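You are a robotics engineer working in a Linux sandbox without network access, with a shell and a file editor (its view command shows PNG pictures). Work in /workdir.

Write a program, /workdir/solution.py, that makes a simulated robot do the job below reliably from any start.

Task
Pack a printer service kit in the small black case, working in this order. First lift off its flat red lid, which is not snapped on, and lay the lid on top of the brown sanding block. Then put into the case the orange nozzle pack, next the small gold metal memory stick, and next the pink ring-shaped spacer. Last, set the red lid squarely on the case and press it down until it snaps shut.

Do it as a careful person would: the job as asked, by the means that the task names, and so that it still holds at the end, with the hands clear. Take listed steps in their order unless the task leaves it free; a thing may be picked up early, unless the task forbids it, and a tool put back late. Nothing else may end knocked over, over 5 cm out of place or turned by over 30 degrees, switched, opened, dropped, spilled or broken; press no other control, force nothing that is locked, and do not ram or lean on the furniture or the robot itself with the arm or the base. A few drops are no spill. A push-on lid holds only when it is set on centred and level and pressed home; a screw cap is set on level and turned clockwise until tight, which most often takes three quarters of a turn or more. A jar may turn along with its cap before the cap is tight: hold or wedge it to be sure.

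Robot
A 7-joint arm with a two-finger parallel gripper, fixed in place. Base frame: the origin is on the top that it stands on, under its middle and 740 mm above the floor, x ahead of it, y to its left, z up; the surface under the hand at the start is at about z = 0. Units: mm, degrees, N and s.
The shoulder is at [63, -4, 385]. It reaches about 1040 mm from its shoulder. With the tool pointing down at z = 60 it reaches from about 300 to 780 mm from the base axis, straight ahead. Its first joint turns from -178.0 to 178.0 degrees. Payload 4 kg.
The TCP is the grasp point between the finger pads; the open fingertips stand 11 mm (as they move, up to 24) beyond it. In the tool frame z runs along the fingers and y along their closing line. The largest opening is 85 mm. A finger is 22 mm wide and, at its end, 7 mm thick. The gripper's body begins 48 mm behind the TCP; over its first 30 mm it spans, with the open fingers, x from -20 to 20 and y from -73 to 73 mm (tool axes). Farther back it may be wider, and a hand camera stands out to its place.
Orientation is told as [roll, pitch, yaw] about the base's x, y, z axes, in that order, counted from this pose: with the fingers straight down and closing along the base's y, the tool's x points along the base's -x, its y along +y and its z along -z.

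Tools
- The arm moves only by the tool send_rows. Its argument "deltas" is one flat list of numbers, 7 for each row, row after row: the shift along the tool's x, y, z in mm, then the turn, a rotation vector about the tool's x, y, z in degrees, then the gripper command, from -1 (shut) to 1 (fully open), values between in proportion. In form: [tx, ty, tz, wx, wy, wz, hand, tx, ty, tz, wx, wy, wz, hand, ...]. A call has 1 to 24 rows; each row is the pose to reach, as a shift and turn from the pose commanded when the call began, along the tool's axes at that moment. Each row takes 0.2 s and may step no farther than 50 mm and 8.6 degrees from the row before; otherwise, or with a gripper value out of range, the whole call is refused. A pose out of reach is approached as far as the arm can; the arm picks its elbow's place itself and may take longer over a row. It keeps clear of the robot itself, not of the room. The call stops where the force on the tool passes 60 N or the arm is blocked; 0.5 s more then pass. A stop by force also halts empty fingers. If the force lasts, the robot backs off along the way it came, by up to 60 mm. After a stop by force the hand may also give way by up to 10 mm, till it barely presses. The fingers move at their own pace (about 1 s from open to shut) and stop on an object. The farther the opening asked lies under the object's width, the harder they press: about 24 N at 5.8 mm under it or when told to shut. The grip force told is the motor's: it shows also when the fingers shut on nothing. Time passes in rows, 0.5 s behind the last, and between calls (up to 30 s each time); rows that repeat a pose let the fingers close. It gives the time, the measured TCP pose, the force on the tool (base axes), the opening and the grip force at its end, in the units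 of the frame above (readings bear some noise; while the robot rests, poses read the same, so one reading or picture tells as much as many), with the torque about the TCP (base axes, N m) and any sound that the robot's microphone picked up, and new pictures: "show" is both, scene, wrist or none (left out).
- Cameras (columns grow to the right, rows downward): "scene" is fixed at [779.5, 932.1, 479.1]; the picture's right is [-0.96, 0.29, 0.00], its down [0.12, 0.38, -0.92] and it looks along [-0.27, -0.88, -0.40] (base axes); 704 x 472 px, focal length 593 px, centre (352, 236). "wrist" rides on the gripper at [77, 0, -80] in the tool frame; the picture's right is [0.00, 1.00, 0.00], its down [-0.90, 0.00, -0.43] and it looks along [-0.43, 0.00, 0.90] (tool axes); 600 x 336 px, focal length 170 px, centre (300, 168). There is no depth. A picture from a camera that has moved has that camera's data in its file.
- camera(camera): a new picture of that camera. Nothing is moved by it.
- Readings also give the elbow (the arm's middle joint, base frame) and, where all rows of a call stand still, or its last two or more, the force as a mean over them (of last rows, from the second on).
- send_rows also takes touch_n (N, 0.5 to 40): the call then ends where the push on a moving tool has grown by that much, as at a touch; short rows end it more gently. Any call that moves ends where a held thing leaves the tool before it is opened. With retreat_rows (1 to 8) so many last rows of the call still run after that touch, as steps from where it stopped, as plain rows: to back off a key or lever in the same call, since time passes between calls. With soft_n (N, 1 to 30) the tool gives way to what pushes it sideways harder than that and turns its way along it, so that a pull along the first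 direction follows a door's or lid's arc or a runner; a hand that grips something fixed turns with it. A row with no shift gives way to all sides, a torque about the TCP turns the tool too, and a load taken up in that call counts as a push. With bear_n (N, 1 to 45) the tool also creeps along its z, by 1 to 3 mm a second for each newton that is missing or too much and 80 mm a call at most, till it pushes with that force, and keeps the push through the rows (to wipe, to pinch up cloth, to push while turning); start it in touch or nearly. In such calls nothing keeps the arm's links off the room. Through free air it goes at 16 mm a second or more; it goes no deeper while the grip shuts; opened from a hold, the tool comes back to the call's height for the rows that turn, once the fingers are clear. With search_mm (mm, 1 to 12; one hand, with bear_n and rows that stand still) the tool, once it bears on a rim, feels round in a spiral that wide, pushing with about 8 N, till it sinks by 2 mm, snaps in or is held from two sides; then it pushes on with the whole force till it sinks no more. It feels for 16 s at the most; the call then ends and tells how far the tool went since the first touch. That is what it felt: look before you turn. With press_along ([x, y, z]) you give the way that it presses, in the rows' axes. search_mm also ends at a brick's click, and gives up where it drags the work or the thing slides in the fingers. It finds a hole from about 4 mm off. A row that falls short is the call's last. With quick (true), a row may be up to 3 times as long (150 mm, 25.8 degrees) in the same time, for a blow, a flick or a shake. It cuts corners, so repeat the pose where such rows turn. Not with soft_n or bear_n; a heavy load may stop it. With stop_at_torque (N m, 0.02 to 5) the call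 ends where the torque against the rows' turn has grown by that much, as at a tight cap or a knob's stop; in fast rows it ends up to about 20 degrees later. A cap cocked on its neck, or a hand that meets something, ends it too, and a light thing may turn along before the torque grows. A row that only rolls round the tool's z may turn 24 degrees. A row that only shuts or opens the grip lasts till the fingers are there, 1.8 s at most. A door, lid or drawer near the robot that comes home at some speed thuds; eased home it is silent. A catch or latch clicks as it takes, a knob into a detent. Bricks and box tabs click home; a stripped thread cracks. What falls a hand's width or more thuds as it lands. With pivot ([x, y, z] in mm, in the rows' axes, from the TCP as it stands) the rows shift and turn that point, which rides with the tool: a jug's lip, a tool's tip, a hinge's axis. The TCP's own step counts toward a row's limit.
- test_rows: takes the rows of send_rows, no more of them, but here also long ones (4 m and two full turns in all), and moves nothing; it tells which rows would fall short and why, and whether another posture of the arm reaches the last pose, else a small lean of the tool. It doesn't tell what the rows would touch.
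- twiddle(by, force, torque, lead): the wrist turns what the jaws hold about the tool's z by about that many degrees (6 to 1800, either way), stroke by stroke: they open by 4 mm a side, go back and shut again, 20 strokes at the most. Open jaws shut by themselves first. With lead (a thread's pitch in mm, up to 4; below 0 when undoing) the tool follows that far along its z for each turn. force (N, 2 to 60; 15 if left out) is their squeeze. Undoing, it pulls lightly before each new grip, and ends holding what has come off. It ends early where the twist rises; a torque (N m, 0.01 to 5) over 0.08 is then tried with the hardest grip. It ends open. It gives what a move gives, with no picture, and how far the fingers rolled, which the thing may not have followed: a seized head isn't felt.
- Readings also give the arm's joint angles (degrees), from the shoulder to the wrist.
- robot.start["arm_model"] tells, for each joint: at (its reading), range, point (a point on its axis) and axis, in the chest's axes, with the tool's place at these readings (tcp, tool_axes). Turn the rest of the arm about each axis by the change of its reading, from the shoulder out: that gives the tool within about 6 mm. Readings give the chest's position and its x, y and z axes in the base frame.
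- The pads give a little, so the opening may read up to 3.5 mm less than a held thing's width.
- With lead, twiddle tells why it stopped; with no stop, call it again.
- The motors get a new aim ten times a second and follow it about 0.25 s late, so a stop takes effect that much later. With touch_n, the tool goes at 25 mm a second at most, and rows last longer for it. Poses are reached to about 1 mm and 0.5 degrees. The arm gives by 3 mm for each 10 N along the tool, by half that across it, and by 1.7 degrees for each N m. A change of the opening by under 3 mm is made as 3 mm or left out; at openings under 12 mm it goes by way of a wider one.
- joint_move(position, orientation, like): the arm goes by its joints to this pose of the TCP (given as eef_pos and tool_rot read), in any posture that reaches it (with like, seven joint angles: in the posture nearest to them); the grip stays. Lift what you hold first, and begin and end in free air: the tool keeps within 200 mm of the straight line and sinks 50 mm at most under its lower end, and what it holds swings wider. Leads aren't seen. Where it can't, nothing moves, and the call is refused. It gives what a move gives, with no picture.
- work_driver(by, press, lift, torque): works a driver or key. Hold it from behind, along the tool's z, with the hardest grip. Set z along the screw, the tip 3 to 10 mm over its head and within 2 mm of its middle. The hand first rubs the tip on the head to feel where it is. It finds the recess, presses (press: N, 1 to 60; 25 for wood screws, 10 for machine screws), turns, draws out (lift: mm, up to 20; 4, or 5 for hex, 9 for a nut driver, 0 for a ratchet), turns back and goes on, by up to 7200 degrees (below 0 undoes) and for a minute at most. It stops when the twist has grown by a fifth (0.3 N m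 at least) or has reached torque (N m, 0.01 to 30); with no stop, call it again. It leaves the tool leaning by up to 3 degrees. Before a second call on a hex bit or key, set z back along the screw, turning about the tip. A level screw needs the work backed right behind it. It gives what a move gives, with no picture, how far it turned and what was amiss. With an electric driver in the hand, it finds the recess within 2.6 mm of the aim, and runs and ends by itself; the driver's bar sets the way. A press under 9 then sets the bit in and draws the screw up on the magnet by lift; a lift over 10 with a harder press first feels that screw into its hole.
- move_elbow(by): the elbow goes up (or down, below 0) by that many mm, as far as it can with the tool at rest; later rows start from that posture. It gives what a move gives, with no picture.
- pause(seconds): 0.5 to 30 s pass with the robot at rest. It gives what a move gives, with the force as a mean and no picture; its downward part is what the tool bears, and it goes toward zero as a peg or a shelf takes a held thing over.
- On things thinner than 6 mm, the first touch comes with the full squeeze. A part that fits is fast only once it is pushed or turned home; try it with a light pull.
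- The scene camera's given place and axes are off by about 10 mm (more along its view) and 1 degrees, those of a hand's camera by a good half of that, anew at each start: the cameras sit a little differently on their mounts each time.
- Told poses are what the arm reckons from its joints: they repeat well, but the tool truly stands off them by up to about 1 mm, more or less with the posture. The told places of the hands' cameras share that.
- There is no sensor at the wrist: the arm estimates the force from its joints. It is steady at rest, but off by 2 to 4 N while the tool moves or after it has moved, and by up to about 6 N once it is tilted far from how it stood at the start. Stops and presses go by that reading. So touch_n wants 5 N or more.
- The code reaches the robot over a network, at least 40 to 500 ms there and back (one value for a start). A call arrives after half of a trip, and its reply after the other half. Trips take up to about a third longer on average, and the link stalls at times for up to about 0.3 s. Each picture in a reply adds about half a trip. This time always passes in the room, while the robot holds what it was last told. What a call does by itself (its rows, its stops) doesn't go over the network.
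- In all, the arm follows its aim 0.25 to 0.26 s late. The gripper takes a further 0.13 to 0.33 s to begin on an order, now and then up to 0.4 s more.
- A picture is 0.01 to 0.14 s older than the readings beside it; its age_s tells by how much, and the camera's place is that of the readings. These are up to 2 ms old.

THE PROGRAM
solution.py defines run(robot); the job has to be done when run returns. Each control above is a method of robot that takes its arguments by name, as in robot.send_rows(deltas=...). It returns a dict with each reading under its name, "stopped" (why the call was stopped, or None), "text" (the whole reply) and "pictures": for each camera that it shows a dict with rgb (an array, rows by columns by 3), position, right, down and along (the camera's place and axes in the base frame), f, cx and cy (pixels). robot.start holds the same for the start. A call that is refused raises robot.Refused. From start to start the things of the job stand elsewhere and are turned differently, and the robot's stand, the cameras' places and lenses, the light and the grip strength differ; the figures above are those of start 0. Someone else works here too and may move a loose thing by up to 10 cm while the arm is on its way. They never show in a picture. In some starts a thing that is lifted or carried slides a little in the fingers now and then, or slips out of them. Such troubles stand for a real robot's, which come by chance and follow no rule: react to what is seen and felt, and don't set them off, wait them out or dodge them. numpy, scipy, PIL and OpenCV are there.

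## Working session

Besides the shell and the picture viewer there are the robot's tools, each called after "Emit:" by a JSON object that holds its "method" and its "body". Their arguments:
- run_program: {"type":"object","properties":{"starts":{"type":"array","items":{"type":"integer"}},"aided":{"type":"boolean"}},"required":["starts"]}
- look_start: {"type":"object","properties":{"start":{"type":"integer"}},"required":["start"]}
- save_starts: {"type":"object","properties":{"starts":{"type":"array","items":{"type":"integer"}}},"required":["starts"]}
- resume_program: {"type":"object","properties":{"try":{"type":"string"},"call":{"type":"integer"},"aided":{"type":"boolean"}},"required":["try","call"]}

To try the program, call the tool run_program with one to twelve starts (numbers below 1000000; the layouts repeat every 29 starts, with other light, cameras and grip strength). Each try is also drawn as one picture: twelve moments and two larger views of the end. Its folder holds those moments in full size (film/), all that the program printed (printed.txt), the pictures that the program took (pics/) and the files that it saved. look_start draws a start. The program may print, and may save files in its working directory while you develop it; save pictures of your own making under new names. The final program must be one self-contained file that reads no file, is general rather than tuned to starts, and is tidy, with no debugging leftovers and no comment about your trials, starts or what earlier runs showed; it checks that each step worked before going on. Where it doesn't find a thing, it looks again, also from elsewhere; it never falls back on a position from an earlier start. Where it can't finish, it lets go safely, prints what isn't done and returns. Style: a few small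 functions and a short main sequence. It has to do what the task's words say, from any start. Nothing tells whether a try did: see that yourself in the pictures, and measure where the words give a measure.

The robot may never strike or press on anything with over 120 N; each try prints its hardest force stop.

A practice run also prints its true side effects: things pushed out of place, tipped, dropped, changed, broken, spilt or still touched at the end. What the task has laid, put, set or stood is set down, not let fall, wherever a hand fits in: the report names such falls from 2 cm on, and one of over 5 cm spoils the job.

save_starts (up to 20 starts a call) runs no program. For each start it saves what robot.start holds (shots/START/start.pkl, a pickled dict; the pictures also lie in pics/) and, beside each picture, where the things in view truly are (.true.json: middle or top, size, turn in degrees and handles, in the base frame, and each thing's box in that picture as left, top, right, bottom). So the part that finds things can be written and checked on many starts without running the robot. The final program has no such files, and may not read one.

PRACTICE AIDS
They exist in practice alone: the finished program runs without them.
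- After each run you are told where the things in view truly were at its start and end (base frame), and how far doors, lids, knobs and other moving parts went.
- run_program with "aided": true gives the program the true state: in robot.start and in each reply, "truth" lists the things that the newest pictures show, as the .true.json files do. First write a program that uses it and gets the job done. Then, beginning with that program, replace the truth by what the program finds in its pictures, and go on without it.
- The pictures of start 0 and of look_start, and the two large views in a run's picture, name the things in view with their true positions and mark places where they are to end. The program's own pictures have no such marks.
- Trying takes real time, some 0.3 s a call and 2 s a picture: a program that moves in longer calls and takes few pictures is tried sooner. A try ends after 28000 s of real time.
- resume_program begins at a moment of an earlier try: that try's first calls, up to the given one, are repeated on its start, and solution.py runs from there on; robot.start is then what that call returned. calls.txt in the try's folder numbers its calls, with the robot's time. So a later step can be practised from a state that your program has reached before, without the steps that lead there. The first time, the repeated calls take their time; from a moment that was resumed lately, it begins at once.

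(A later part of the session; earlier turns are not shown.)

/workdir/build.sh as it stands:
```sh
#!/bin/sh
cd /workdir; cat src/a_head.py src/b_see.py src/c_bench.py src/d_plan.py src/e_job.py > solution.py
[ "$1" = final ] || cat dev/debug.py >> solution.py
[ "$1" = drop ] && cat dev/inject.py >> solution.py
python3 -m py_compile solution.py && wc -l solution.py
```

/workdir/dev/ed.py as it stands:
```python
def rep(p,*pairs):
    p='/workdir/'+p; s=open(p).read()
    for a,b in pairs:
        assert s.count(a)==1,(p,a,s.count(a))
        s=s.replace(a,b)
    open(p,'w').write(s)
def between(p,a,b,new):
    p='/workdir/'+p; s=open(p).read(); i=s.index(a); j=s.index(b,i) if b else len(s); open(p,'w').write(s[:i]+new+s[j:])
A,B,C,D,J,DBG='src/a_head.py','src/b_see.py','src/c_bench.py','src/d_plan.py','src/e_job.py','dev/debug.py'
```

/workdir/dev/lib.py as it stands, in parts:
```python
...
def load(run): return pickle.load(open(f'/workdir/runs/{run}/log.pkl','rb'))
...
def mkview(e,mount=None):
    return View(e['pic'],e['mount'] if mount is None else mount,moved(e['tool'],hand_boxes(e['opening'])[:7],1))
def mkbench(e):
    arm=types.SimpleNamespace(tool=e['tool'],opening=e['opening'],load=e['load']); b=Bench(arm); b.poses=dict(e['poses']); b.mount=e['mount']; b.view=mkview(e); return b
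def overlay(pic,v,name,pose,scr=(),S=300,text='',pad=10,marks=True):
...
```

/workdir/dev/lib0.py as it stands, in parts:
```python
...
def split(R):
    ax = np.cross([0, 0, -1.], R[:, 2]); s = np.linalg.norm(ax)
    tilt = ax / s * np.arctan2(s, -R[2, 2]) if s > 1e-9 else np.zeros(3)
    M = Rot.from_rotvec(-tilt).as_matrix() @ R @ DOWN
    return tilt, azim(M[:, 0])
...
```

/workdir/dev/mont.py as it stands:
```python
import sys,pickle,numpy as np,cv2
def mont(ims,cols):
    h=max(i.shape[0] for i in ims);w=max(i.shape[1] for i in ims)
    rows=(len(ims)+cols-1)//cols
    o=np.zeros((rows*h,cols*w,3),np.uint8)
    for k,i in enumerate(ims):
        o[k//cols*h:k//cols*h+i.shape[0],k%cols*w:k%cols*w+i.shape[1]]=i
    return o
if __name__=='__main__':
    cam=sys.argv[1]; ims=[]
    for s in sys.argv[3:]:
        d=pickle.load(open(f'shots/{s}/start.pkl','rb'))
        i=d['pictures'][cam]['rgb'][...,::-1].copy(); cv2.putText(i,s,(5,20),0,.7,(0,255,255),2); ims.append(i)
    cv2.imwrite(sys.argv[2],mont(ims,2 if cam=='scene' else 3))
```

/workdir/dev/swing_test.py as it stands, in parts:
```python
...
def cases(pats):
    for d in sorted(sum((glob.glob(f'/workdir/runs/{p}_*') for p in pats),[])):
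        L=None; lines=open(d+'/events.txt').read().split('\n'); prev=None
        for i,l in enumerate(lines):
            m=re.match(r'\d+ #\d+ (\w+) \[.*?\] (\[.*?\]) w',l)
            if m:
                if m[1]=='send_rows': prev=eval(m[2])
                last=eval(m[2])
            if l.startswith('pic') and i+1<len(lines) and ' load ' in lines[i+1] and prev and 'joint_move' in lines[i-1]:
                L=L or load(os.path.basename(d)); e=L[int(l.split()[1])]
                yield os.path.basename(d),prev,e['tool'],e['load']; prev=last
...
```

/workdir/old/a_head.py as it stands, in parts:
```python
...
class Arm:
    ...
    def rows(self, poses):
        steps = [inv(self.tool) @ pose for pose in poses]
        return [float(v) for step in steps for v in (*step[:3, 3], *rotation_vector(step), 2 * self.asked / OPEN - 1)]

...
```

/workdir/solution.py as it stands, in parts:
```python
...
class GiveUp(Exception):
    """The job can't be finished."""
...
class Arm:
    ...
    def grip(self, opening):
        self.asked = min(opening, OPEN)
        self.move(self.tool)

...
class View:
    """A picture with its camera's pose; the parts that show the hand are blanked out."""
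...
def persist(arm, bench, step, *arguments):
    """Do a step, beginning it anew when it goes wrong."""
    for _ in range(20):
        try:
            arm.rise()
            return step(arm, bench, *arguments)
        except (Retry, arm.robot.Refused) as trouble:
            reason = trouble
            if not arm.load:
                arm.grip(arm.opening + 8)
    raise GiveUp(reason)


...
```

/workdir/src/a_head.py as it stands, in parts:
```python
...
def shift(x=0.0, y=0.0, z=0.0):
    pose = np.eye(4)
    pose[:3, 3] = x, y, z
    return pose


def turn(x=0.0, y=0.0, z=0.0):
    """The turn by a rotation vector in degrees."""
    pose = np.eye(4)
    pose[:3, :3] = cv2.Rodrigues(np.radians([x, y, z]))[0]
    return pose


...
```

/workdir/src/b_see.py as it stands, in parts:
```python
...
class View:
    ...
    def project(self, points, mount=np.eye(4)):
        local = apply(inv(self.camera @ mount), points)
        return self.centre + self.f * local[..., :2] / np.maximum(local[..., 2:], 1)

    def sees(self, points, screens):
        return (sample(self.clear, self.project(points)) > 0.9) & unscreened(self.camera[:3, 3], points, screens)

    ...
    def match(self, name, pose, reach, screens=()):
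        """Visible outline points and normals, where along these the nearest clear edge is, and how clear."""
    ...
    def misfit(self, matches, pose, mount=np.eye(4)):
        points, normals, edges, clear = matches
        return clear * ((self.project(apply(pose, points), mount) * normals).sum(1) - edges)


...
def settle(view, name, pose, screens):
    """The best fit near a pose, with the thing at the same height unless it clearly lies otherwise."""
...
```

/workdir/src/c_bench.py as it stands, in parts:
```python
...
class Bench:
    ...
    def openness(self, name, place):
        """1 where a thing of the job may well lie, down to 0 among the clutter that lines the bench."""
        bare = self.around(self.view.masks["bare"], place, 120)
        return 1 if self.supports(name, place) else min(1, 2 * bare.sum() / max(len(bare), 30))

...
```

```bash
cd /workdir && cat dev/contents.py; OMP_NUM_THREADS=1 python3 dev/contents.py 036; ls runs/033_start200/pics | tail -8; cat runs/033_start200/pics/$(ls runs/033_start200/pics | grep json | tail -1); tail -30 runs/033_start200/calls.txt | tr '\n' ';'
```

```text
"""montage of the last wrist picture of the open case (contents) and of the lid on the block, per run"""
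import sys; sys.path.insert(0,'/workdir/dev')
from lib import *
ims=[]
for d in sorted(glob.glob(f'/workdir/runs/{sys.argv[1]}_*')):
    run=os.path.basename(d); L=load(run)
    ks=[k for k,e in enumerate(L) if all(n in e['poses'] for n in SIZE) and e['poses']['spacer'][2,3]>13 and not e['load'] and norm((e['poses']['lid']-e['poses']['case'])[:2,3])>30]
    if not ks: print(run,'none'); continue
    e=L[ks[0]]; ims.append(overlay(e['pic'],mkview(e),'case',e['poses']['case'],S=300,text=run,marks=False))
cv2.imwrite('/tmp/o.png',mont(ims,5))
169_wrist.json
169_wrist.png
171_wrist.json
171_wrist.png
176_wrist.json
176_wrist.png
184_wrist.json
184_wrist.png
{"position": [552.0, 295.0, 256.3], "right": [0.9998, 0.0184, 0.0023], "down": [0.0156, -0.9013, 0.4329], "along": [0.0101, -0.4329, -0.9014], "f": 170.1, "cx": 300.0, "cy": 168.0, "age_s": 0.052}124 231.1 s camera;125 232.4 s send_rows;126 236.6 s send_rows;127 238.0 s send_rows;128 239.8 s send_rows;129 240.0 s camera;130 242.6 s send_rows;131 246.5 s joint_move;132 246.6 s camera;133 248.1 s send_rows;134 249.1 s send_rows;135 252.3 s send_rows;136 254.7 s send_rows;137 256.4 s send_rows;138 258.3 s joint_move;139 258.4 s camera;140 260.3 s joint_move;141 260.4 s camera;142 261.7 s send_rows;143 264.0 s send_rows;144 265.4 s send_rows;145 267.3 s send_rows;146 267.4 s camera;147 269.8 s send_rows;148 270.8 s joint_move;149 272.8 s send_rows;150 274.7 s send_rows;151 276.8 s send_rows;152 279.0 s send_rows;153 279.1 s camera;
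```

View /tmp/o.png

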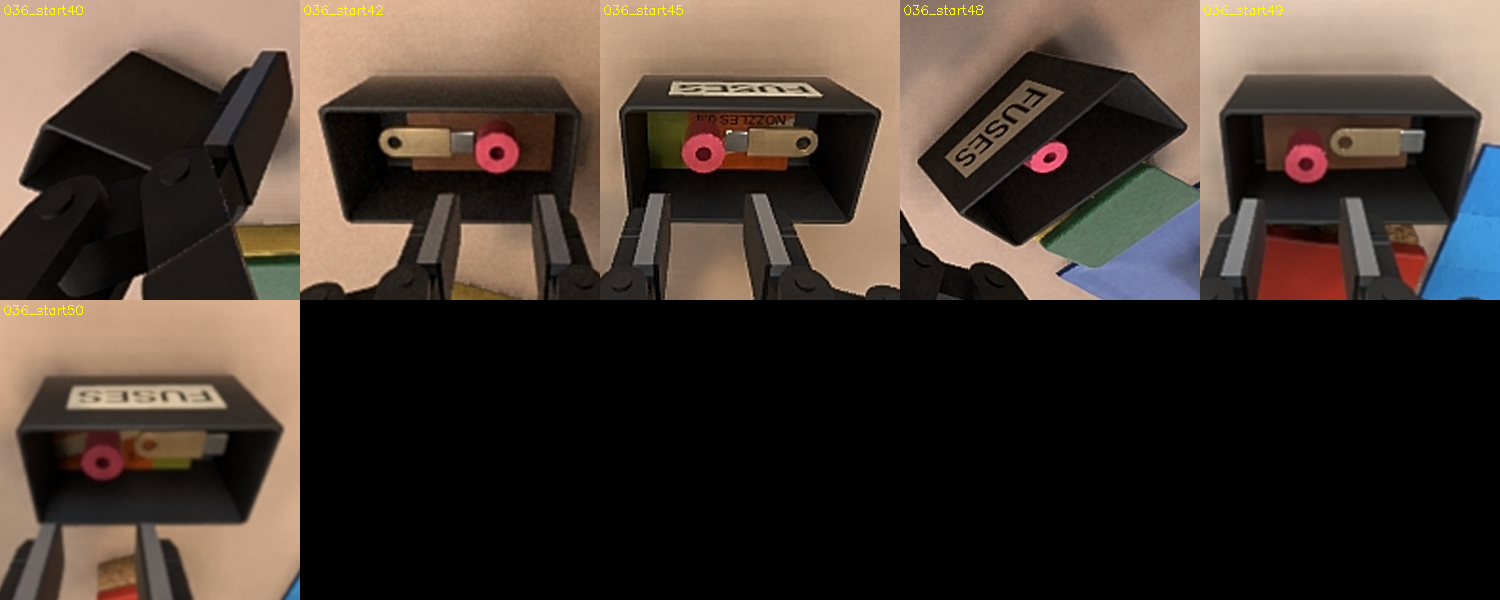

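```bash
cd /workdir/dev && python3 - <<'E'
from ed import *
rep(J,('''            reason = trouble
            if not arm.load:
                arm.grip(arm.opening + 8)
    raise GiveUp(reason)
''','''            print(f"Trying again: {trouble}.")
            if not arm.load:
                arm.grip(arm.opening + 8)
    raise GiveUp("it kept going wrong")
'''))
E
cat > contents2.py <<'E'
"""contents of the case from the pictures of a clean build: the late picture that shows the spacer largest"""
import sys; sys.path.insert(0,'/workdir/dev')
from lib import *
ims=[]
for d in sorted(sum((glob.glob(f'/workdir/runs/{p}_*') for p in sys.argv[1:]),[])):
    best=None
    for f in sorted(glob.glob(d+'/pics/*wrist.png'))[-10:]:
        im=cv2.imread(f); j=json.load(open(f[:-3]+'json')); j['rgb']=im[...,::-1]
        v=View(j,np.eye(4),[]); m=v.masks['spacer'].astype(np.uint8); m[:, :220]=0; m[:,380:]=0; m[:90]=0
        n,_,st,c=cv2.connectedComponentsWithStats(m)
        if n>1:
            k=1+st[1:,4].argmax()
            if 150<st[k,4]<900 and j['position'][2]<235: best=(im,c[k])
    im,c=best or (im,(300,168)); x,y=int(c[0]),int(c[1])
    o=cv2.resize(cv2.copyMakeBorder(im,110,110,110,110,0)[y+45:y+185,x+10:x+210],(300,210),interpolation=cv2.INTER_CUBIC)
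    cv2.putText(o,os.path.basename(d),(3,14),0,.42,(0,255,255),1); ims.append(o)
cv2.imwrite('/tmp/o.png',mont(ims,5))
E
cd .. && ./build.sh final && cp solution.py old/solution_037_final.py && python3 -m pyflakes solution.py 2>/dev/null; grep -n "print\|open(\|truth" solution.py
```

```text
1138 solution.py
1:"""Pack the printer service kit in the black case and snap its red lid shut.
1105:            print(f"Trying again: {trouble}.")
1118:        print(f"The hand couldn't be cleared: {trouble}.")
1137:            print(f"Stopped: {reason}. Not done: {'; '.join(later[0] for later in STEPS[number:])}.")
```

Emit:
{"method": "run_program", "body": {"starts": [210,211,212,213,214,215,216,217,218,219]}}

```text
start 210: the program ran to its end; ended at 319 s after 177 calls; force stops 0; side effects: none; picture: runs/037_start210/film.png
truly, at the start (base frame, mm): fuse case lid middle [533.0, 204.0, 67.0], turned 149.0 degrees; sanding block middle [363.0, 115.0, 15.0], turned -50.0 degrees; nozzle pack middle [848.0, 286.0, 9.0], turned 102.0 degrees; fuse case middle [534.0, 204.0, 30.0], turned 149.0 degrees; metal memory stick middle [204.0, 392.0, 3.0], turned -143.0 degrees; pink printed spacer middle [603.0, 428.0, 10.0], turned -37.0 degrees; grey printed bracket middle [490.0, -102.0, 18.0], turned -32.0 degrees; pink printed cube middle [588.0, -38.0, 13.0], turned 116.0 degrees; blue printed gear middle [585.0, -100.0, 10.0], turned 79.0 degrees; steel tweezers middle [434.0, -30.0, 4.0], turned 166.0 degrees; cross screwdriver middle [480.0, -170.0, 15.0], turned -178.0 degrees; tweezer leaf middle [437.0, -36.0, 4.0], turned to -0.0 degrees (shut 0.0, open 4.0); blue printed hook middle [651.0, -73.0, 8.0], turned -106.0 degrees; hex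 key middle [670.0, -165.0, 3.0], turned -175.0 degrees; white printed spacer middle [698.0, -116.0, 10.0], turned 42.0 degrees; green printed cube middle [710.0, -15.0, 13.0], turned -143.0 degrees
truly, at the end (base frame, mm): fuse case lid middle [534.0, 204.0, 66.0], turned 150.0 degrees; sanding block middle [363.0, 115.0, 15.0], turned -50.0 degrees; fuse case middle [534.0, 204.0, 30.0], turned 149.0 degrees; stuck first layer middle [750.0, 140.0, 9.0], turned 180.0 degrees; spare build plate middle [750.0, 140.0, 3.0], turned 180.0 degrees; pink printed cube middle [588.0, -38.0, 13.0], turned 116.0 degrees; steel tweezers middle [434.0, -30.0, 4.0], turned 166.0 degrees; tweezer leaf middle [437.0, -36.0, 4.0], turned to -0.0 degrees (shut 0.0, open 4.0); green printed cube middle [710.0, -15.0, 13.0], turned -143.0 degrees; ruler middle [750.0, 35.0, 2.0], turned 180.0 degrees; sponge middle [250.0, 150.0, 16.0]; blue printed hook middle [651.0, -73.0, 8.0], turned -106.0 degrees; grey printed bracket middle [490.0, -102.0, 18.0], turned -32.0 degrees; blue printed gear middle [585.0, -100.0, 10.0], turned 79.0 degrees; orange printed gear middle [765.0, -50.0, 10.0], turned 180.0 degrees; white printed spacer middle [698.0, -116.0, 10.0], turned 42.0 degrees
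truly, parts that move: tweezer leaf turns from 0 (shut) to 4 (open) degrees: -0 at the start, -0 to -0 on the way, -0 at the end
Trying again: the pack slipped out.

start 211: the program ran to its end; ended at 125 s after 54 calls; force stops 0; side effects: none; picture: runs/037_start211/film.png
truly, at the start (base frame, mm): fuse case lid middle [247.0, -525.0, 67.0], turned -171.0 degrees; sanding block middle [65.0, -272.0, 15.0], turned -63.0 degrees; nozzle pack middle [391.0, -628.0, 9.0], turned -49.0 degrees; fuse case middle [248.0, -525.0, 30.0], turned -171.0 degrees; metal memory stick middle [504.0, -494.0, 3.0], turned -143.0 degrees; pink printed spacer middle [348.0, -307.0, 10.0], turned 31.0 degrees; sponge middle [200.0, -250.0, 16.0]
truly, at the end (base frame, mm): fuse case lid middle [247.0, -525.0, 67.0], turned -171.0 degrees; sanding block middle [65.0, -272.0, 15.0], turned -63.0 degrees; nozzle pack middle [391.0, -628.0, 9.0], turned -49.0 degrees; fuse case middle [248.0, -525.0, 30.0], turned -171.0 degrees; metal memory stick middle [504.0, -494.0, 3.0], turned -143.0 degrees; pink printed spacer middle [348.0, -307.0, 10.0], turned 31.0 degrees; pink printed cube middle [12.0, -588.0, 13.0], turned 26.0 degrees; green printed cube middle [35.0, -710.0, 13.0], turned 127.0 degrees; stuck first layer middle [190.0, -750.0, 9.0], turned 90.0 degrees; ruler middle [85.0, -750.0, 2.0], turned 90.0 degrees; blue printed hook middle [-23.0, -651.0, 8.0], turned 164.0 degrees; spare build plate middle [190.0, -750.0, 3.0], turned 90.0 degrees; blue printed gear middle [-50.0, -585.0, 10.0], turned -11.0 degrees; orange printed gear middle [0.0, -765.0, 10.0], turned 90.0 degrees; white printed spacer middle [-66.0, -698.0, 10.0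], turned -48.0 degrees; steel tweezers middle [20.0, -434.0, 4.0], turned 76.0 degrees
truly, parts that move: tweezer leaf turns from 0 (shut) to 4 (open) degrees: -0 at the start, -0 to -0 on the way, -0 at the end; sliding caliper jaw slides from 0 (shut) to 150 (open) mm: 21 at the start, 21 to 21 on the way, 21 at the end
Stopped: the stick can't be found. Not done: find the things; lay the lid on the sanding block; put the nozzle pack into the case; put the memory stick into the case; put the spacer into the case; snap the lid shut on the case.

start 212: the program ran to its end; ended at 281 s after 141 calls; force stops 0; side effects: none; picture: runs/037_start212/film.png
truly, at the start (base frame, mm): fuse case lid middle [575.0, 199.0, 67.0], turned 90.0 degrees; sanding block middle [424.0, 96.0, 15.0], turned 44.0 degrees; nozzle pack middle [721.0, 356.0, 9.0], turned 139.0 degrees; fuse case middle [575.0, 198.0, 30.0], turned 90.0 degrees; metal memory stick middle [368.0, 260.0, 3.0], turned -103.0 degrees; pink printed spacer middle [569.0, 284.0, 10.0], turned 169.0 degrees; cross screwdriver middle [480.0, -170.0, 15.0], turned -178.0 degrees; masking tape middle [390.0, -380.0, 433.0], turned 180.0 degrees; orange filament spool middle [610.0, -380.0, 453.0], turned -140.0 degrees; grey printed bracket middle [490.0, -102.0, 18.0], turned -32.0 degrees; parts bin middle [465.0, -335.0, 63.0], turned 180.0 degrees; blue printed gear middle [585.0, -100.0, 10.0], turned 79.0 degrees; insulating tape middle [280.0, -320.0, 430.0], turned 180.0 degrees; screw bin middle [630.0, -335.0, 63.0], turned 180.0 degrees; pink printed cube middle [588.0, -38.0, 13.0], turned 116.0 degrees; hex key middle [670.0, -165.0, 3.0], turned -175.0 degrees
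truly, at the end (base frame, mm): fuse case lid middle [577.0, 197.0, 67.0], turned 90.0 degrees; sanding block middle [424.0, 96.0, 15.0], turned 44.0 degrees; fuse case middle [576.0, 199.0, 30.0], turned 90.0 degrees; stuck first layer middle [750.0, 140.0, 9.0], turned 180.0 degrees; spare build plate middle [750.0, 140.0, 3.0], turned 180.0 degrees; pink printed cube middle [588.0, -38.0, 13.0], turned 116.0 degrees; ruler middle [750.0, 35.0, 2.0], turned 180.0 degrees; green printed cube middle [710.0, -15.0, 13.0], turned -143.0 degrees; steel tweezers middle [434.0, -30.0, 4.0], turned 166.0 degrees; tweezer leaf middle [437.0, -36.0, 4.0], turned to -0.0 degrees (shut 0.0, open 4.0); blue printed hook middle [651.0, -73.0, 8.0], turned -106.0 degrees; blue printed gear middle [585.0, -100.0, 10.0], turned 79.0 degrees; grey printed bracket middle [490.0, -102.0, 18.0], turned -32.0 degrees; orange printed gear middle [765.0, -50.0, 10.0], turned 180.0 degrees; sponge middle [250.0, 150.0, 16.0]; orange printed star middle [818.0, -19.0, 6.0], turned 153.0 degrees
truly, parts that move: tweezer leaf turns from 0 (shut) to 4 (open) degrees: -0 at the start, -0 to -0 on the way, -0 at the end

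start 213: the program ran to its end; ended at 268 s after 144 calls; force stops 0; side effects: none; picture: runs/037_start213/film.png
truly, at the start (base frame, mm): fuse case lid middle [424.0, 225.0, 67.0], turned -134.0 degrees; sanding block middle [519.0, 73.0, 15.0], turned -79.0 degrees; nozzle pack middle [505.0, 411.0, 9.0], turned 3.0 degrees; fuse case middle [425.0, 225.0, 30.0], turned -134.0 degrees; metal memory stick middle [341.0, 424.0, 3.0], turned 150.0 degrees; pink printed spacer middle [406.0, 320.0, 10.0], turned -36.0 degrees; sponge middle [250.0, 150.0, 16.0]; tweezer leaf middle [437.0, -36.0, 4.0], turned to -0.0 degrees (shut 0.0, open 4.0); steel tweezers middle [434.0, -30.0, 4.0], turned 166.0 degrees; pink printed cube middle [588.0, -38.0, 13.0], turned 116.0 degrees; grey printed bracket middle [490.0, -102.0, 18.0], turned -32.0 degrees; wire brush middle [300.0, -118.0, 20.0], turned -179.0 degrees
truly, at the end (base frame, mm): fuse case lid middle [424.0, 225.0, 67.0], turned -135.0 degrees; sanding block middle [519.0, 73.0, 15.0], turned -79.0 degrees; fuse case middle [424.0, 225.0, 30.0], turned -134.0 degrees; sponge middle [250.0, 150.0, 16.0]; steel tweezers middle [434.0, -30.0, 4.0], turned 166.0 degrees; tweezer leaf middle [437.0, -36.0, 4.0], turned to -0.0 degrees (shut 0.0, open 4.0); pink printed cube middle [588.0, -38.0, 13.0], turned 116.0 degrees; grey printed bracket middle [490.0, -102.0, 18.0], turned -32.0 degrees; stuck first layer middle [750.0, 140.0, 9.0], turned 180.0 degrees; spare build plate middle [750.0, 140.0, 3.0], turned 180.0 degrees; blue printed gear middle [585.0, -100.0, 10.0], turned 79.0 degrees; wire brush middle [300.0, -118.0, 20.0], turned -179.0 degrees; green printed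 cube middle [710.0, -15.0, 13.0], turned -143.0 degrees; blue printed hook middle [651.0, -73.0, 8.0], turned -106.0 degrees; ruler middle [750.0, 35.0, 2.0], turned 180.0 degrees; cross screwdriver middle [480.0, -170.0, 15.0], turned -178.0 degrees
truly, parts that move: tweezer leaf turns from 0 (shut) to 4 (open) degrees: -0 at the start, -0 to -0 on the way, -0 at the end

start 214: the program ran to its end; ended at 270 s after 144 calls; force stops 0; side effects: none; picture: runs/037_start214/film.png
truly, at the start (base frame, mm): fuse case lid middle [407.0, 157.0, 67.0], turned -122.0 degrees; sanding block middle [533.0, 16.0, 15.0], turned -175.0 degrees; nozzle pack middle [650.0, 354.0, 9.0], turned -92.0 degrees; fuse case middle [407.0, 157.0, 30.0], turned -122.0 degrees; metal memory stick middle [342.0, 295.0, 3.0], turned 138.0 degrees; pink printed spacer middle [567.0, 298.0, 10.0], turned 72.0 degrees
truly, at the end (base frame, mm): fuse case lid middle [406.0, 157.0, 67.0], turned -122.0 degrees; sanding block middle [533.0, 16.0, 15.0], turned -175.0 degrees; fuse case middle [406.0, 157.0, 30.0], turned -122.0 degrees; sponge middle [250.0, 100.0, 16.0]; tweezer leaf middle [437.0, -86.0, 4.0], turned to -0.0 degrees (shut 0.0, open 4.0); steel tweezers middle [434.0, -80.0, 4.0], turned 166.0 degrees; pink printed cube middle [588.0, -88.0, 13.0], turned 116.0 degrees; grey printed bracket middle [490.0, -152.0, 18.0], turned -32.0 degrees; wire brush middle [300.0, -168.0, 20.0], turned -179.0 degrees; stuck first layer middle [750.0, 90.0, 9.0], turned 180.0 degrees; spare build plate middle [750.0, 90.0, 3.0], turned 180.0 degrees; blue printed gear middle [585.0, -150.0, 10.0], turned 79.0 degrees; green printed cube middle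 [710.0, -65.0, 13.0], turned -143.0 degrees; blue printed hook middle [651.0, -123.0, 8.0], turned -106.0 degrees; cross screwdriver middle [480.0, -220.0, 15.0], turned -178.0 degrees; ruler middle [750.0, -15.0, 2.0], turned 180.0 degrees
truly, parts that move: tweezer leaf turns from 0 (shut) to 4 (open) degrees: -0 at the start, -0 to -0 on the way, -0 at the end

start 215: the program ran to its end; ended at 250 s after 145 calls; force stops 0; side effects: none; picture: runs/037_start215/film.png
truly, at the start (base frame, mm): fuse case lid middle [449.0, 253.0, 67.0], turned 180.0 degrees; sanding block middle [295.0, -31.0, 15.0], turned -91.0 degrees; nozzle pack middle [749.0, 399.0, 9.0], turned -2.0 degrees; fuse case middle [450.0, 253.0, 30.0], turned 180.0 degrees; metal memory stick middle [145.0, 336.0, 3.0], turned -83.0 degrees; pink printed spacer middle [347.0, 300.0, 10.0], turned 32.0 degrees
truly, at the end (base frame, mm): fuse case lid middle [450.0, 252.0, 67.0], turned 180.0 degrees; sanding block middle [295.0, -31.0, 15.0], turned -91.0 degrees; fuse case middle [449.0, 252.0, 30.0], turned -180.0 degrees; sponge middle [250.0, 100.0, 16.0]; steel tweezers middle [434.0, -80.0, 4.0], turned 166.0 degrees; tweezer leaf middle [437.0, -86.0, 4.0], turned to -0.0 degrees (shut 0.0, open 4.0); stuck first layer middle [750.0, 90.0, 9.0], turned 180.0 degrees; spare build plate middle [750.0, 90.0, 3.0], turned 180.0 degrees; pink printed cube middle [588.0, -88.0, 13.0], turned 116.0 degrees; grey printed bracket middle [490.0, -152.0, 18.0], turned -32.0 degrees; ruler middle [750.0, -15.0, 2.0], turned 180.0 degrees; green printed cube middle [710.0, -65.0, 13.0], turned -143.0 degrees
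truly, parts that move: tweezer leaf turns from 0 (shut) to 4 (open) degrees: -0 at the start, -0 to -0 on the way, -0 at the end

start 216: the program ran to its end; ended at 144 s after 58 calls; force stops 0; side effects: none; picture: runs/037_start216/film.png
truly, at the start (base frame, mm): fuse case lid middle [398.0, 232.0, 67.0], turned -61.0 degrees; sanding block middle [432.0, 93.0, 15.0], turned -139.0 degrees; nozzle pack middle [731.0, 426.0, 9.0], turned 152.0 degrees; fuse case middle [397.0, 232.0, 30.0], turned -61.0 degrees; metal memory stick middle [252.0, 233.0, 3.0], turned -23.0 degrees; pink printed spacer middle [573.0, 331.0, 10.0], turned -132.0 degrees; sponge middle [250.0, 150.0, 16.0]; steel tweezers middle [434.0, -30.0, 4.0], turned 166.0 degrees; stuck first layer middle [750.0, 140.0, 9.0], turned 180.0 degrees; tweezer leaf middle [437.0, -36.0, 4.0], turned to -0.0 degrees (shut 0.0, open 4.0); spare build plate middle [750.0, 140.0, 3.0], turned 180.0 degrees; pink printed cube middle [588.0, -38.0, 13.0], turned 116.0 degrees
truly, at the end (base frame, mm): fuse case lid middle [398.0, 232.0, 67.0], turned -61.0 degrees; sanding block middle [432.0, 93.0, 15.0], turned -139.0 degrees; nozzle pack middle [731.0, 426.0, 9.0], turned 152.0 degrees; fuse case middle [397.0, 232.0, 30.0], turned -61.0 degrees; metal memory stick middle [252.0, 233.0, 3.0], turned -23.0 degrees; pink printed spacer middle [573.0, 331.0, 10.0], turned -132.0 degrees; stuck first layer middle [750.0, 140.0, 9.0], turned 180.0 degrees; spare build plate middle [750.0, 140.0, 3.0], turned 180.0 degrees; green printed cube middle [710.0, -15.0, 13.0], turned -143.0 degrees; pink printed cube middle [588.0, -38.0, 13.0], turned 116.0 degrees;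 ruler middle [750.0, 35.0, 2.0], turned 180.0 degrees; blue printed hook middle [651.0, -73.0, 8.0], turned -106.0 degrees; orange printed gear middle [765.0, -50.0, 10.0], turned 180.0 degrees; blue printed gear middle [585.0, -100.0, 10.0], turned 79.0 degrees; steel tweezers middle [434.0, -30.0, 4.0], turned 166.0 degrees; orange printed star middle [818.0, -19.0, 6.0], turned 153.0 degrees
truly, parts that move: tweezer leaf turns from 0 (shut) to 4 (open) degrees: -0 at the start, -0 to -0 on the way, -0 at the end
Stopped: the stick can't be found. Not done: find the things; lay the lid on the sanding block; put the nozzle pack into the case; put the memory stick into the case; put the spacer into the case; snap the lid shut on the case.

start 217: the program ran to its end; ended at 261 s after 143 calls; force stops 0; side effects: none; picture: runs/037_start217/film.png
truly, at the start (base frame, mm): fuse case lid middle [378.0, 184.0, 67.0], turned 159.0 degrees; sanding block middle [547.0, 140.0, 15.0], turned -89.0 degrees; nozzle pack middle [566.0, 395.0, 9.0], turned 103.0 degrees; fuse case middle [379.0, 184.0, 30.0], turned 159.0 degrees; metal memory stick middle [132.0, 309.0, 3.0], turned 81.0 degrees; pink printed spacer middle [424.0, 399.0, 10.0], turned -171.0 degrees; sponge middle [250.0, 200.0, 16.0]
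truly, at the end (base frame, mm): fuse case lid middle [377.0, 184.0, 67.0], turned 159.0 degrees; sanding block middle [547.0, 140.0, 15.0], turned -89.0 degrees; fuse case middle [377.0, 184.0, 30.0], turned 159.0 degrees; sponge middle [250.0, 200.0, 16.0]; tweezer leaf middle [437.0, 14.0, 4.0], turned to -0.0 degrees (shut 0.0, open 4.0); steel tweezers middle [434.0, 20.0, 4.0], turned 166.0 degrees; grey printed bracket middle [490.0, -52.0, 18.0], turned -32.0 degrees; wire brush middle [300.0, -68.0, 20.0], turned -179.0 degrees; cross screwdriver middle [480.0, -120.0, 15.0], turned -178.0 degrees; pliers middle [259.0, -162.0, 8.0], turned 180.0 degrees; microfibre cloth middle [23.0, 105.0, 3.0], its own corners [[174.0, 272.0, 3.0], [-142.0, 255.0, 4.0], [-128.0, -61.0, 3.0], [190.0, -46.0, 5.0]], 100% lying open; spare build plate middle [750.0, 190.0, 3.0], turned 180.0 degrees
truly, parts that move: tweezer leaf turns from 0 (shut) to 4 (open) degrees: -0 at the start, -0 to -0 on the way, -0 at the end

start 218: the program ran to its end; ended at 274 s after 140 calls; force stops 0; side effects: none; picture: runs/037_start218/film.png
truly, at the start (base frame, mm): fuse case lid middle [449.0, 281.0, 67.0], turned 180.0 degrees; sanding block middle [528.0, 112.0, 15.0], turned -10.0 degrees; nozzle pack middle [447.0, 370.0, 9.0], turned -131.0 degrees; fuse case middle [450.0, 281.0, 30.0], turned 180.0 degrees; metal memory stick middle [345.0, 182.0, 3.0], turned -56.0 degrees; pink printed spacer middle [237.0, 388.0, 10.0], turned -34.0 degrees; steel tweezers middle [434.0, -30.0, 4.0], turned 166.0 degrees; tweezer leaf middle [437.0, -36.0, 4.0], turned to -0.0 degrees (shut 0.0, open 4.0); grey printed bracket middle [490.0, -102.0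, 18.0], turned -32.0 degrees; pink printed cube middle [588.0, -38.0, 13.0], turned 116.0 degrees; masking tape middle [390.0, -380.0, 433.0], turned 180.0 degrees; blue printed gear middle [585.0, -100.0, 10.0], turned 79.0 degrees; cross screwdriver middle [480.0, -170.0, 15.0], turned -178.0 degrees; orange filament spool middle [610.0, -380.0, 453.0], turned -140.0 degrees; wire brush middle [300.0, -118.0, 20.0], turned -179.0 degrees; blue printed hook middle [651.0, -73.0, 8.0], turned -106.0 degrees
truly, at the end (base frame, mm): fuse case lid middle [450.0, 283.0, 67.0], turned 180.0 degrees; sanding block middle [528.0, 112.0, 15.0], turned -10.0 degrees; fuse case middle [449.0, 283.0, 30.0], turned 180.0 degrees; sponge middle [250.0, 150.0, 16.0]; steel tweezers middle [434.0, -30.0, 4.0], turned 166.0 degrees; tweezer leaf middle [437.0, -36.0, 4.0], turned to -0.0 degrees (shut 0.0, open 4.0); stuck first layer middle [750.0, 140.0, 9.0], turned 180.0 degrees; spare build plate middle [750.0, 140.0, 3.0], turned 180.0 degrees; pink printed cube middle [588.0, -38.0, 13.0], turned 116.0 degrees; grey printed bracket middle [490.0, -102.0, 18.0], turned -32.0 degrees; ruler middle [750.0, 35.0, 2.0], turned 180.0 degrees; green printed cube middle [710.0, -15.0, 13.0], turned -143.0 degrees; blue printed gear middle [585.0, -100.0, 10.0], turned 79.0 degrees; blue printed hook middle [651.0, -73.0, 8.0], turned -106.0 degrees
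truly, parts that move: tweezer leaf turns from 0 (shut) to 4 (open) degrees: -0 at the start, -0 to -0 on the way, -0 at the end

start 219: the program ran to its end; ended at 365 s after 164 calls; force stops 0; side effects: none; picture: runs/037_start219/film.png
truly, at the start (base frame, mm): fuse case lid middle [449.0, 348.0, 67.0], turned 180.0 degrees; sanding block middle [376.0, 160.0, 15.0], turned 121.0 degrees; nozzle pack middle [576.0, 305.0, 9.0], turned 78.0 degrees; fuse case middle [450.0, 348.0, 30.0], turned 180.0 degrees; metal memory stick middle [237.0, 403.0, 3.0], turned -49.0 degrees; pink printed spacer middle [499.0, 521.0, 10.0], turned 46.0 degrees; sponge middle [250.0, 200.0, 16.0]
truly, at the end (base frame, mm): fuse case lid middle [449.0, 349.0, 67.0], turned 180.0 degrees; sanding block middle [376.0, 160.0, 15.0], turned 121.0 degrees; fuse case middle [449.0, 349.0, 30.0], turned 180.0 degrees; sponge middle [250.0, 200.0, 16.0]; steel tweezers middle [434.0, 20.0, 4.0], turned 166.0 degrees; tweezer leaf middle [437.0, 14.0, 4.0], turned to -0.0 degrees (shut 0.0, open 4.0); spare build plate middle [750.0, 190.0, 3.0], turned 180.0 degrees; pink printed cube middle [588.0, 12.0, 13.0], turned 116.0 degrees; grey printed bracket middle [490.0, -52.0, 18.0], turned -32.0 degrees; ruler middle [750.0, 85.0, 2.0], turned 180.0 degrees
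truly, parts that move: tweezer leaf turns from 0 (shut) to 4 (open) degrees: -0 at the start, -0 to -0 on the way, -0 at the end
Trying again: the fingers missed the pack.
Trying again: the pack has moved.
```

```bash
cd /workdir && cat > /tmp/t.py <<'E'
import sys; sys.path.insert(0,'dev')
from lib import *
ims=[]
for run,(x,y,yaw) in (('037_start211',(504,-494,-143)),('037_start216',(252,233,-23))):
    pose=shift(x,y,3)@turn(z=yaw); rows=[]
    for f in sorted(glob.glob(f'runs/{run}/pics/*wrist.png')):
        im=cv2.imread(f); j=json.load(open(f[:-3]+'json')); j['rgb']=np.ascontiguousarray(im[...,::-1])
        v=View(j,np.eye(4),[]); p=v.project(pose[None,:3,3])[0]; d=norm(v.camera[:3,3]-pose[:3,3])
        if 15<p[0]<585 and 15<p[1]<270: rows.append((d,f,j,v,p))
    for d,f,j,v,p in sorted(rows,key=lambda r:r[0])[:6]:
        fit=settle(v,'stick',shift(0,0,0)@pose,[])
        o=overlay(j,v,'stick',fit.pose,S=200,text=f"{run[-3:]} {os.path.basename(f)[:3]} d{d:.0f} s{fit.score:.2f}",marks=False,pad=14)
        j2=dict(j,rgb=np.uint8(np.dstack([v.masks['stick'],v.masks['bare'],0*v.clear])*255))
        ims.append(np.vstack([o,overlay(j2,v,'stick',fit.pose,S=200,marks=False,pad=14)]))
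cv2.imwrite('/tmp/o.png',mont(ims,6))
E
OMP_NUM_THREADS=1 python3 /tmp/t.py
```

```text
(no output)
```

View /tmp/o.png

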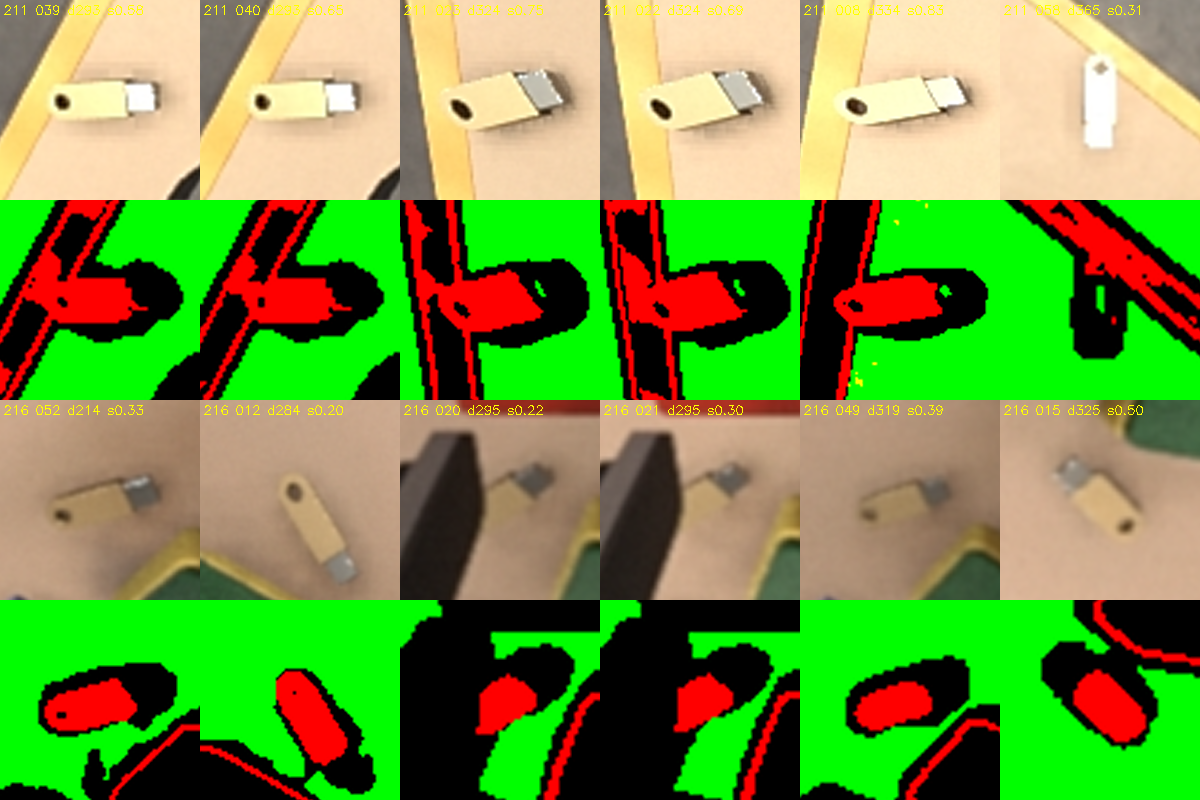

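```bash
cd /workdir && ./build.sh
```

```text
1192 solution.py
```

Emit:
{"method": "run_program", "body": {"starts": [211,216], "aided": true}}

```text
start 211: the program ran to its end; ended at 125 s after 55 calls; force stops 0; side effects: none; picture: runs/038_start211/film.png
truly, at the start (base frame, mm): fuse case lid middle [247.0, -525.0, 67.0], turned -171.0 degrees; sanding block middle [65.0, -272.0, 15.0], turned -63.0 degrees; nozzle pack middle [391.0, -628.0, 9.0], turned -49.0 degrees; fuse case middle [248.0, -525.0, 30.0], turned -171.0 degrees; metal memory stick middle [504.0, -494.0, 3.0], turned -143.0 degrees; pink printed spacer middle [348.0, -307.0, 10.0], turned 31.0 degrees; sponge middle [200.0, -250.0, 16.0]
truly, at the end (base frame, mm): fuse case lid middle [247.0, -525.0, 67.0], turned -171.0 degrees; sanding block middle [65.0, -272.0, 15.0], turned -63.0 degrees; nozzle pack middle [391.0, -628.0, 9.0], turned -49.0 degrees; fuse case middle [248.0, -525.0, 30.0], turned -171.0 degrees; metal memory stick middle [504.0, -494.0, 3.0], turned -143.0 degrees; pink printed spacer middle [348.0, -307.0, 10.0], turned 31.0 degrees; pink printed cube middle [12.0, -588.0, 13.0], turned 26.0 degrees; green printed cube middle [35.0, -710.0, 13.0], turned 127.0 degrees; stuck first layer middle [190.0, -750.0, 9.0], turned 90.0 degrees; ruler middle [85.0, -750.0, 2.0], turned 90.0 degrees; blue printed hook middle [-23.0, -651.0, 8.0], turned 164.0 degrees; spare build plate middle [190.0, -750.0, 3.0], turned 90.0 degrees; blue printed gear middle [-50.0, -585.0, 10.0], turned -11.0 degrees; orange printed gear middle [0.0, -765.0, 10.0], turned 90.0 degrees; white printed spacer middle [-66.0, -698.0, 10.0], turned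 -48.0 degrees; steel tweezers middle [20.0, -434.0, 4.0], turned 76.0 degrees
truly, parts that move: tweezer leaf turns from 0 (shut) to 4 (open) degrees: -0 at the start, -0 to -0 on the way, -0 at the end; sliding caliper jaw slides from 0 (shut) to 150 (open) mm: 21 at the start, 21 to 21 on the way, 21 at the end
104 confirm stick [ 420. -639.   21.] False pic 24
Stopped: the stick can't be found. Not done: find the things; lay the lid on the sanding block; put the nozzle pack into the case; put the memory stick into the case; put the spacer into the case; snap the lid shut on the case.
end 125 snapped False cpu 17

start 216: the program ran to its end; ended at 146 s after 60 calls; force stops 0; side effects: none; picture: runs/038_start216/film.png
truly, at the start (base frame, mm): fuse case lid middle [398.0, 232.0, 67.0], turned -61.0 degrees; sanding block middle [432.0, 93.0, 15.0], turned -139.0 degrees; nozzle pack middle [731.0, 426.0, 9.0], turned 152.0 degrees; fuse case middle [397.0, 232.0, 30.0], turned -61.0 degrees; metal memory stick middle [252.0, 233.0, 3.0], turned -23.0 degrees; pink printed spacer middle [573.0, 331.0, 10.0], turned -132.0 degrees; sponge middle [250.0, 150.0, 16.0]; steel tweezers middle [434.0, -30.0, 4.0], turned 166.0 degrees; stuck first layer middle [750.0, 140.0, 9.0], turned 180.0 degrees; tweezer leaf middle [437.0, -36.0, 4.0], turned to -0.0 degrees (shut 0.0, open 4.0); spare build plate middle [750.0, 140.0, 3.0], turned 180.0 degrees; pink printed cube middle [588.0, -38.0, 13.0], turned 116.0 degrees
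truly, at the end (base frame, mm): fuse case lid middle [398.0, 232.0, 67.0], turned -61.0 degrees; sanding block middle [432.0, 93.0, 15.0], turned -139.0 degrees; nozzle pack middle [731.0, 426.0, 9.0], turned 152.0 degrees; fuse case middle [397.0, 232.0, 30.0], turned -61.0 degrees; metal memory stick middle [252.0, 233.0, 3.0], turned -23.0 degrees; pink printed spacer middle [573.0, 331.0, 10.0], turned -132.0 degrees; stuck first layer middle [750.0, 140.0, 9.0], turned 180.0 degrees; spare build plate middle [750.0, 140.0, 3.0], turned 180.0 degrees; green printed cube middle [710.0, -15.0, 13.0], turned -143.0 degrees; pink printed cube middle [588.0, -38.0, 13.0], turned 116.0 degrees; ruler middle [750.0, 35.0, 2.0], turned 180.0 degrees; blue printed hook middle [651.0, -73.0, 8.0], turned -106.0 degrees; orange printed gear middle [765.0, -50.0, 10.0], turned 180.0 degrees; blue printed gear middle [585.0, -100.0, 10.0], turned 79.0 degrees; orange printed star middle [818.0, -19.0, 6.0], turned 153.0 degrees; steel tweezers middle [434.0, -30.0, 4.0], turned 166.0 degrees
truly, parts that move: tweezer leaf turns from 0 (shut) to 4 (open) degrees: -0 at the start, -0 to -0 on the way, -0 at the end
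71 confirm stick [252. 234.   3.] False pic 19
89 confirm stick [ 684. -131.    3.] False pic 22
128 confirm stick [741. 413.  21.] False pic 26
Stopped: the stick can't be found. Not done: find the things; lay the lid on the sanding block; put the nozzle pack into the case; put the memory stick into the case; put the spacer into the case; snap the lid shut on the case.
end 146 snapped False cpu 16
```

```bash
cd /workdir && grep "stick" runs/038_start216/events.txt | cut -c1-120; cat > /tmp/t.py <<'E'
import sys; sys.path.insert(0,'dev')
from lib import *
ims=[]
for run in ('038_start216',):
    L=load(run); t=[e['truth']['stick'] for e in L if 'stick' in e['truth']][0]; pose=shift(*t['centre'])@turn(z=-23); rows=[]
    for k,e in enumerate(L):
        v=mkview(e,L[-1]['mount']); p=v.project(pose[None,:3,3])[0]; d=norm(v.camera[:3,3]-pose[:3,3])
        if v.sees(pose[None,:3,3],[])[0]: rows.append((d,k,e,v))
    for d,k,e,v in sorted(rows,key=lambda r:r[0])[:5]:
        fit=settle(v,'stick',pose,[]); m=v.match('stick',fit.pose,1.5); mis=v.misfit(m,fit.pose)/np.maximum(m[3],1e-6)
        print(k,round(d),round(fit.score,2),(fit.pose-pose)[:3,3].round(1),'clear',np.percentile(m[3],[10,50,90]).round(2),'mis',np.percentile(abs(mis),[50,75,90]).round(2), 'open',round(mkbench(e).openness('stick',pose[:,3]),2) if 'case' in e['poses'] else None)
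        ims.append(np.vstack([overlay(e['pic'],v,'stick',fit.pose,S=300,text=f"{k} d{d:.0f} s{fit.score:.2f}",marks=mk,pad=8) for mk in (False,True)]))
cv2.imwrite('/tmp/o.png',mont(ims,5))
E
OMP_NUM_THREADS=1 python3 /tmp/t.py
```

```text
69 fit stick 0.47 [0.6, 0.4, 0.0] moved 1
71 fit stick 0.46 [0.8, 0.6, 0.0] moved 0
71 confirm stick [252. 234.   3.] False pic 19
89 fit stick 0.3 [422.3, -493.3, 0.0] moved 130
89 confirm stick [ 684. -131.    3.] False pic 22
128 fit stick 0.25 [492.8, 183.3, 18.0] moved 5
128 confirm stick [741. 413.  21.] False pic 26
19 220 0.46 [0.8 0.6 0. ] clear [0.   0.95 0.98] mis [0.2  0.43 1.01] open 1
4 286 0.77 [0.8 0.9 0. ] clear [0.65 0.93 0.99] mis [0.19 0.4  0.57] open None
18 324 0.47 [0.7 0.5 0. ] clear [0.   0.91 0.97] mis [0.22 0.48 0.74] open 1
5 333 0.52 [0.4 0.8 0. ] clear [0.   0.94 0.99] mis [0.05 0.19 0.39] open None
3 346 0.56 [0.8 0.1 0. ] clear [0.   0.96 0.98] mis [0.34 0.64 1.09] open None
```

View /tmp/o.png

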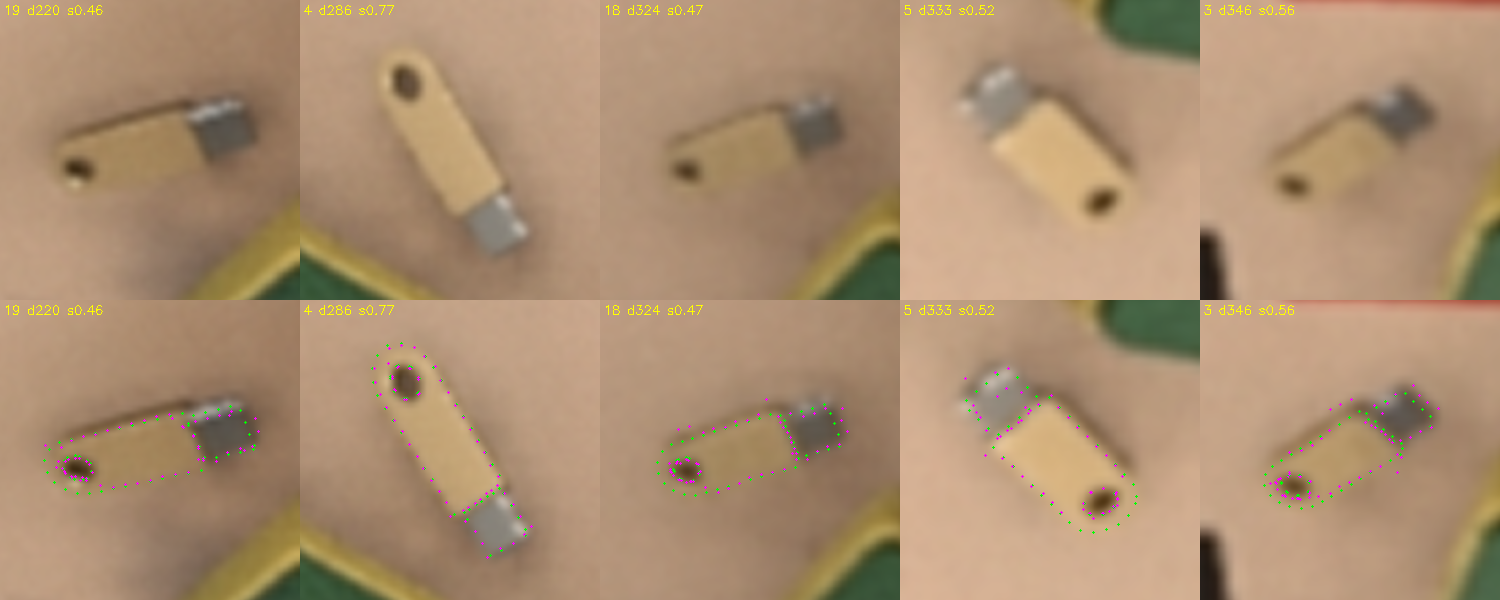

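```bash
cd /workdir && python3 - <<'E'
import glob,re,collections
import numpy as np
d=collections.defaultdict(list)
for f in sorted(glob.glob('runs/02[6-9]*/events.txt')+glob.glob('runs/03*/events.txt')):
    last={}; seen=set()
    for l in open(f):
        m=re.match(r'\d+ fit (\w+) ([\d.]+)',l)
        if m: last.setdefault(m.group(1),[]).append(float(m.group(2)))
        m=re.match(r'\d+ confirm (\w+) .* True',l)
        if m and m.group(1) not in seen:
            seen.add(m.group(1)); d[m.group(1)].append((last[m.group(1)][-1],last[m.group(1)][-2],f.split('/')[1]))
for k,v in d.items():
    v.sort(); print(k,len(v),'median',v[len(v)//2][0],[(a,b,c[4:]) for a,b,c in v[:7]])
E
ls runs/*/log.pkl | wc -l; du -sh runs | tail -1; python3 - <<'E'
import pickle
L=pickle.load(open('/workdir/runs/038_start216/log.pkl','rb')); print(L[-1]['truth']['stick'])
E
```

```text
lid 81 median 0.91 [(0.66, 0.97, 'start45'), (0.67, 0.97, 'start45'), (0.69, 0.85, 'start97'), (0.69, 0.88, 'start209'), (0.69, 0.89, 'start202'), (0.7, 0.7, 'start105'), (0.7, 0.82, 'start208')]
block 81 median 0.88 [(0.53, 0.75, 'start113'), (0.55, 0.78, 'start150'), (0.57, 0.58, 'start107'), (0.57, 0.68, 'start125'), (0.58, 0.77, 'start208'), (0.58, 0.8, 'start200'), (0.61, 0.55, 'start49')]
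pack 82 median 0.89 [(0.52, 0.54, 'start102'), (0.67, 0.61, 'start107'), (0.67, 0.93, 'start201'), (0.68, 0.72, 'start113'), (0.7, 0.81, 'start200'), (0.72, 0.78, 'start42'), (0.75, 0.87, 'start42')]
stick 79 median 0.73 [(0.5, 0.48, 'start42'), (0.51, 0.7, 'start208'), (0.52, 0.71, 'start92'), (0.54, 0.47, 'start129'), (0.54, 0.51, 'start42'), (0.55, 0.69, 'start104'), (0.56, 0.47, 'start91')]
spacer 79 median 0.87 [(0.57, 0.58, 'start116'), (0.6, 0.56, 'start203'), (0.63, 0.96, 'start91'), (0.65, 0.84, 'start38'), (0.66, 0.85, 'start38'), (0.66, 0.98, 'start127'), (0.67, 0.89, 'start125')]
case 4 median 0.82 [(0.6, 0.54, 'start35'), (0.76, 0.73, 'start31'), (0.82, 0.93, 'start95'), (0.92, 0.8, 'start45')]
169
8.9G	runs
{'name': 'metal memory stick', 'centre': [252.0, 233.0, 3.0], 'size': [50.0, 16.0, 6.0], 'yaw': -23.0, 'tilt': 0, 'foot_top_z': [0.0, 6.0]}
```

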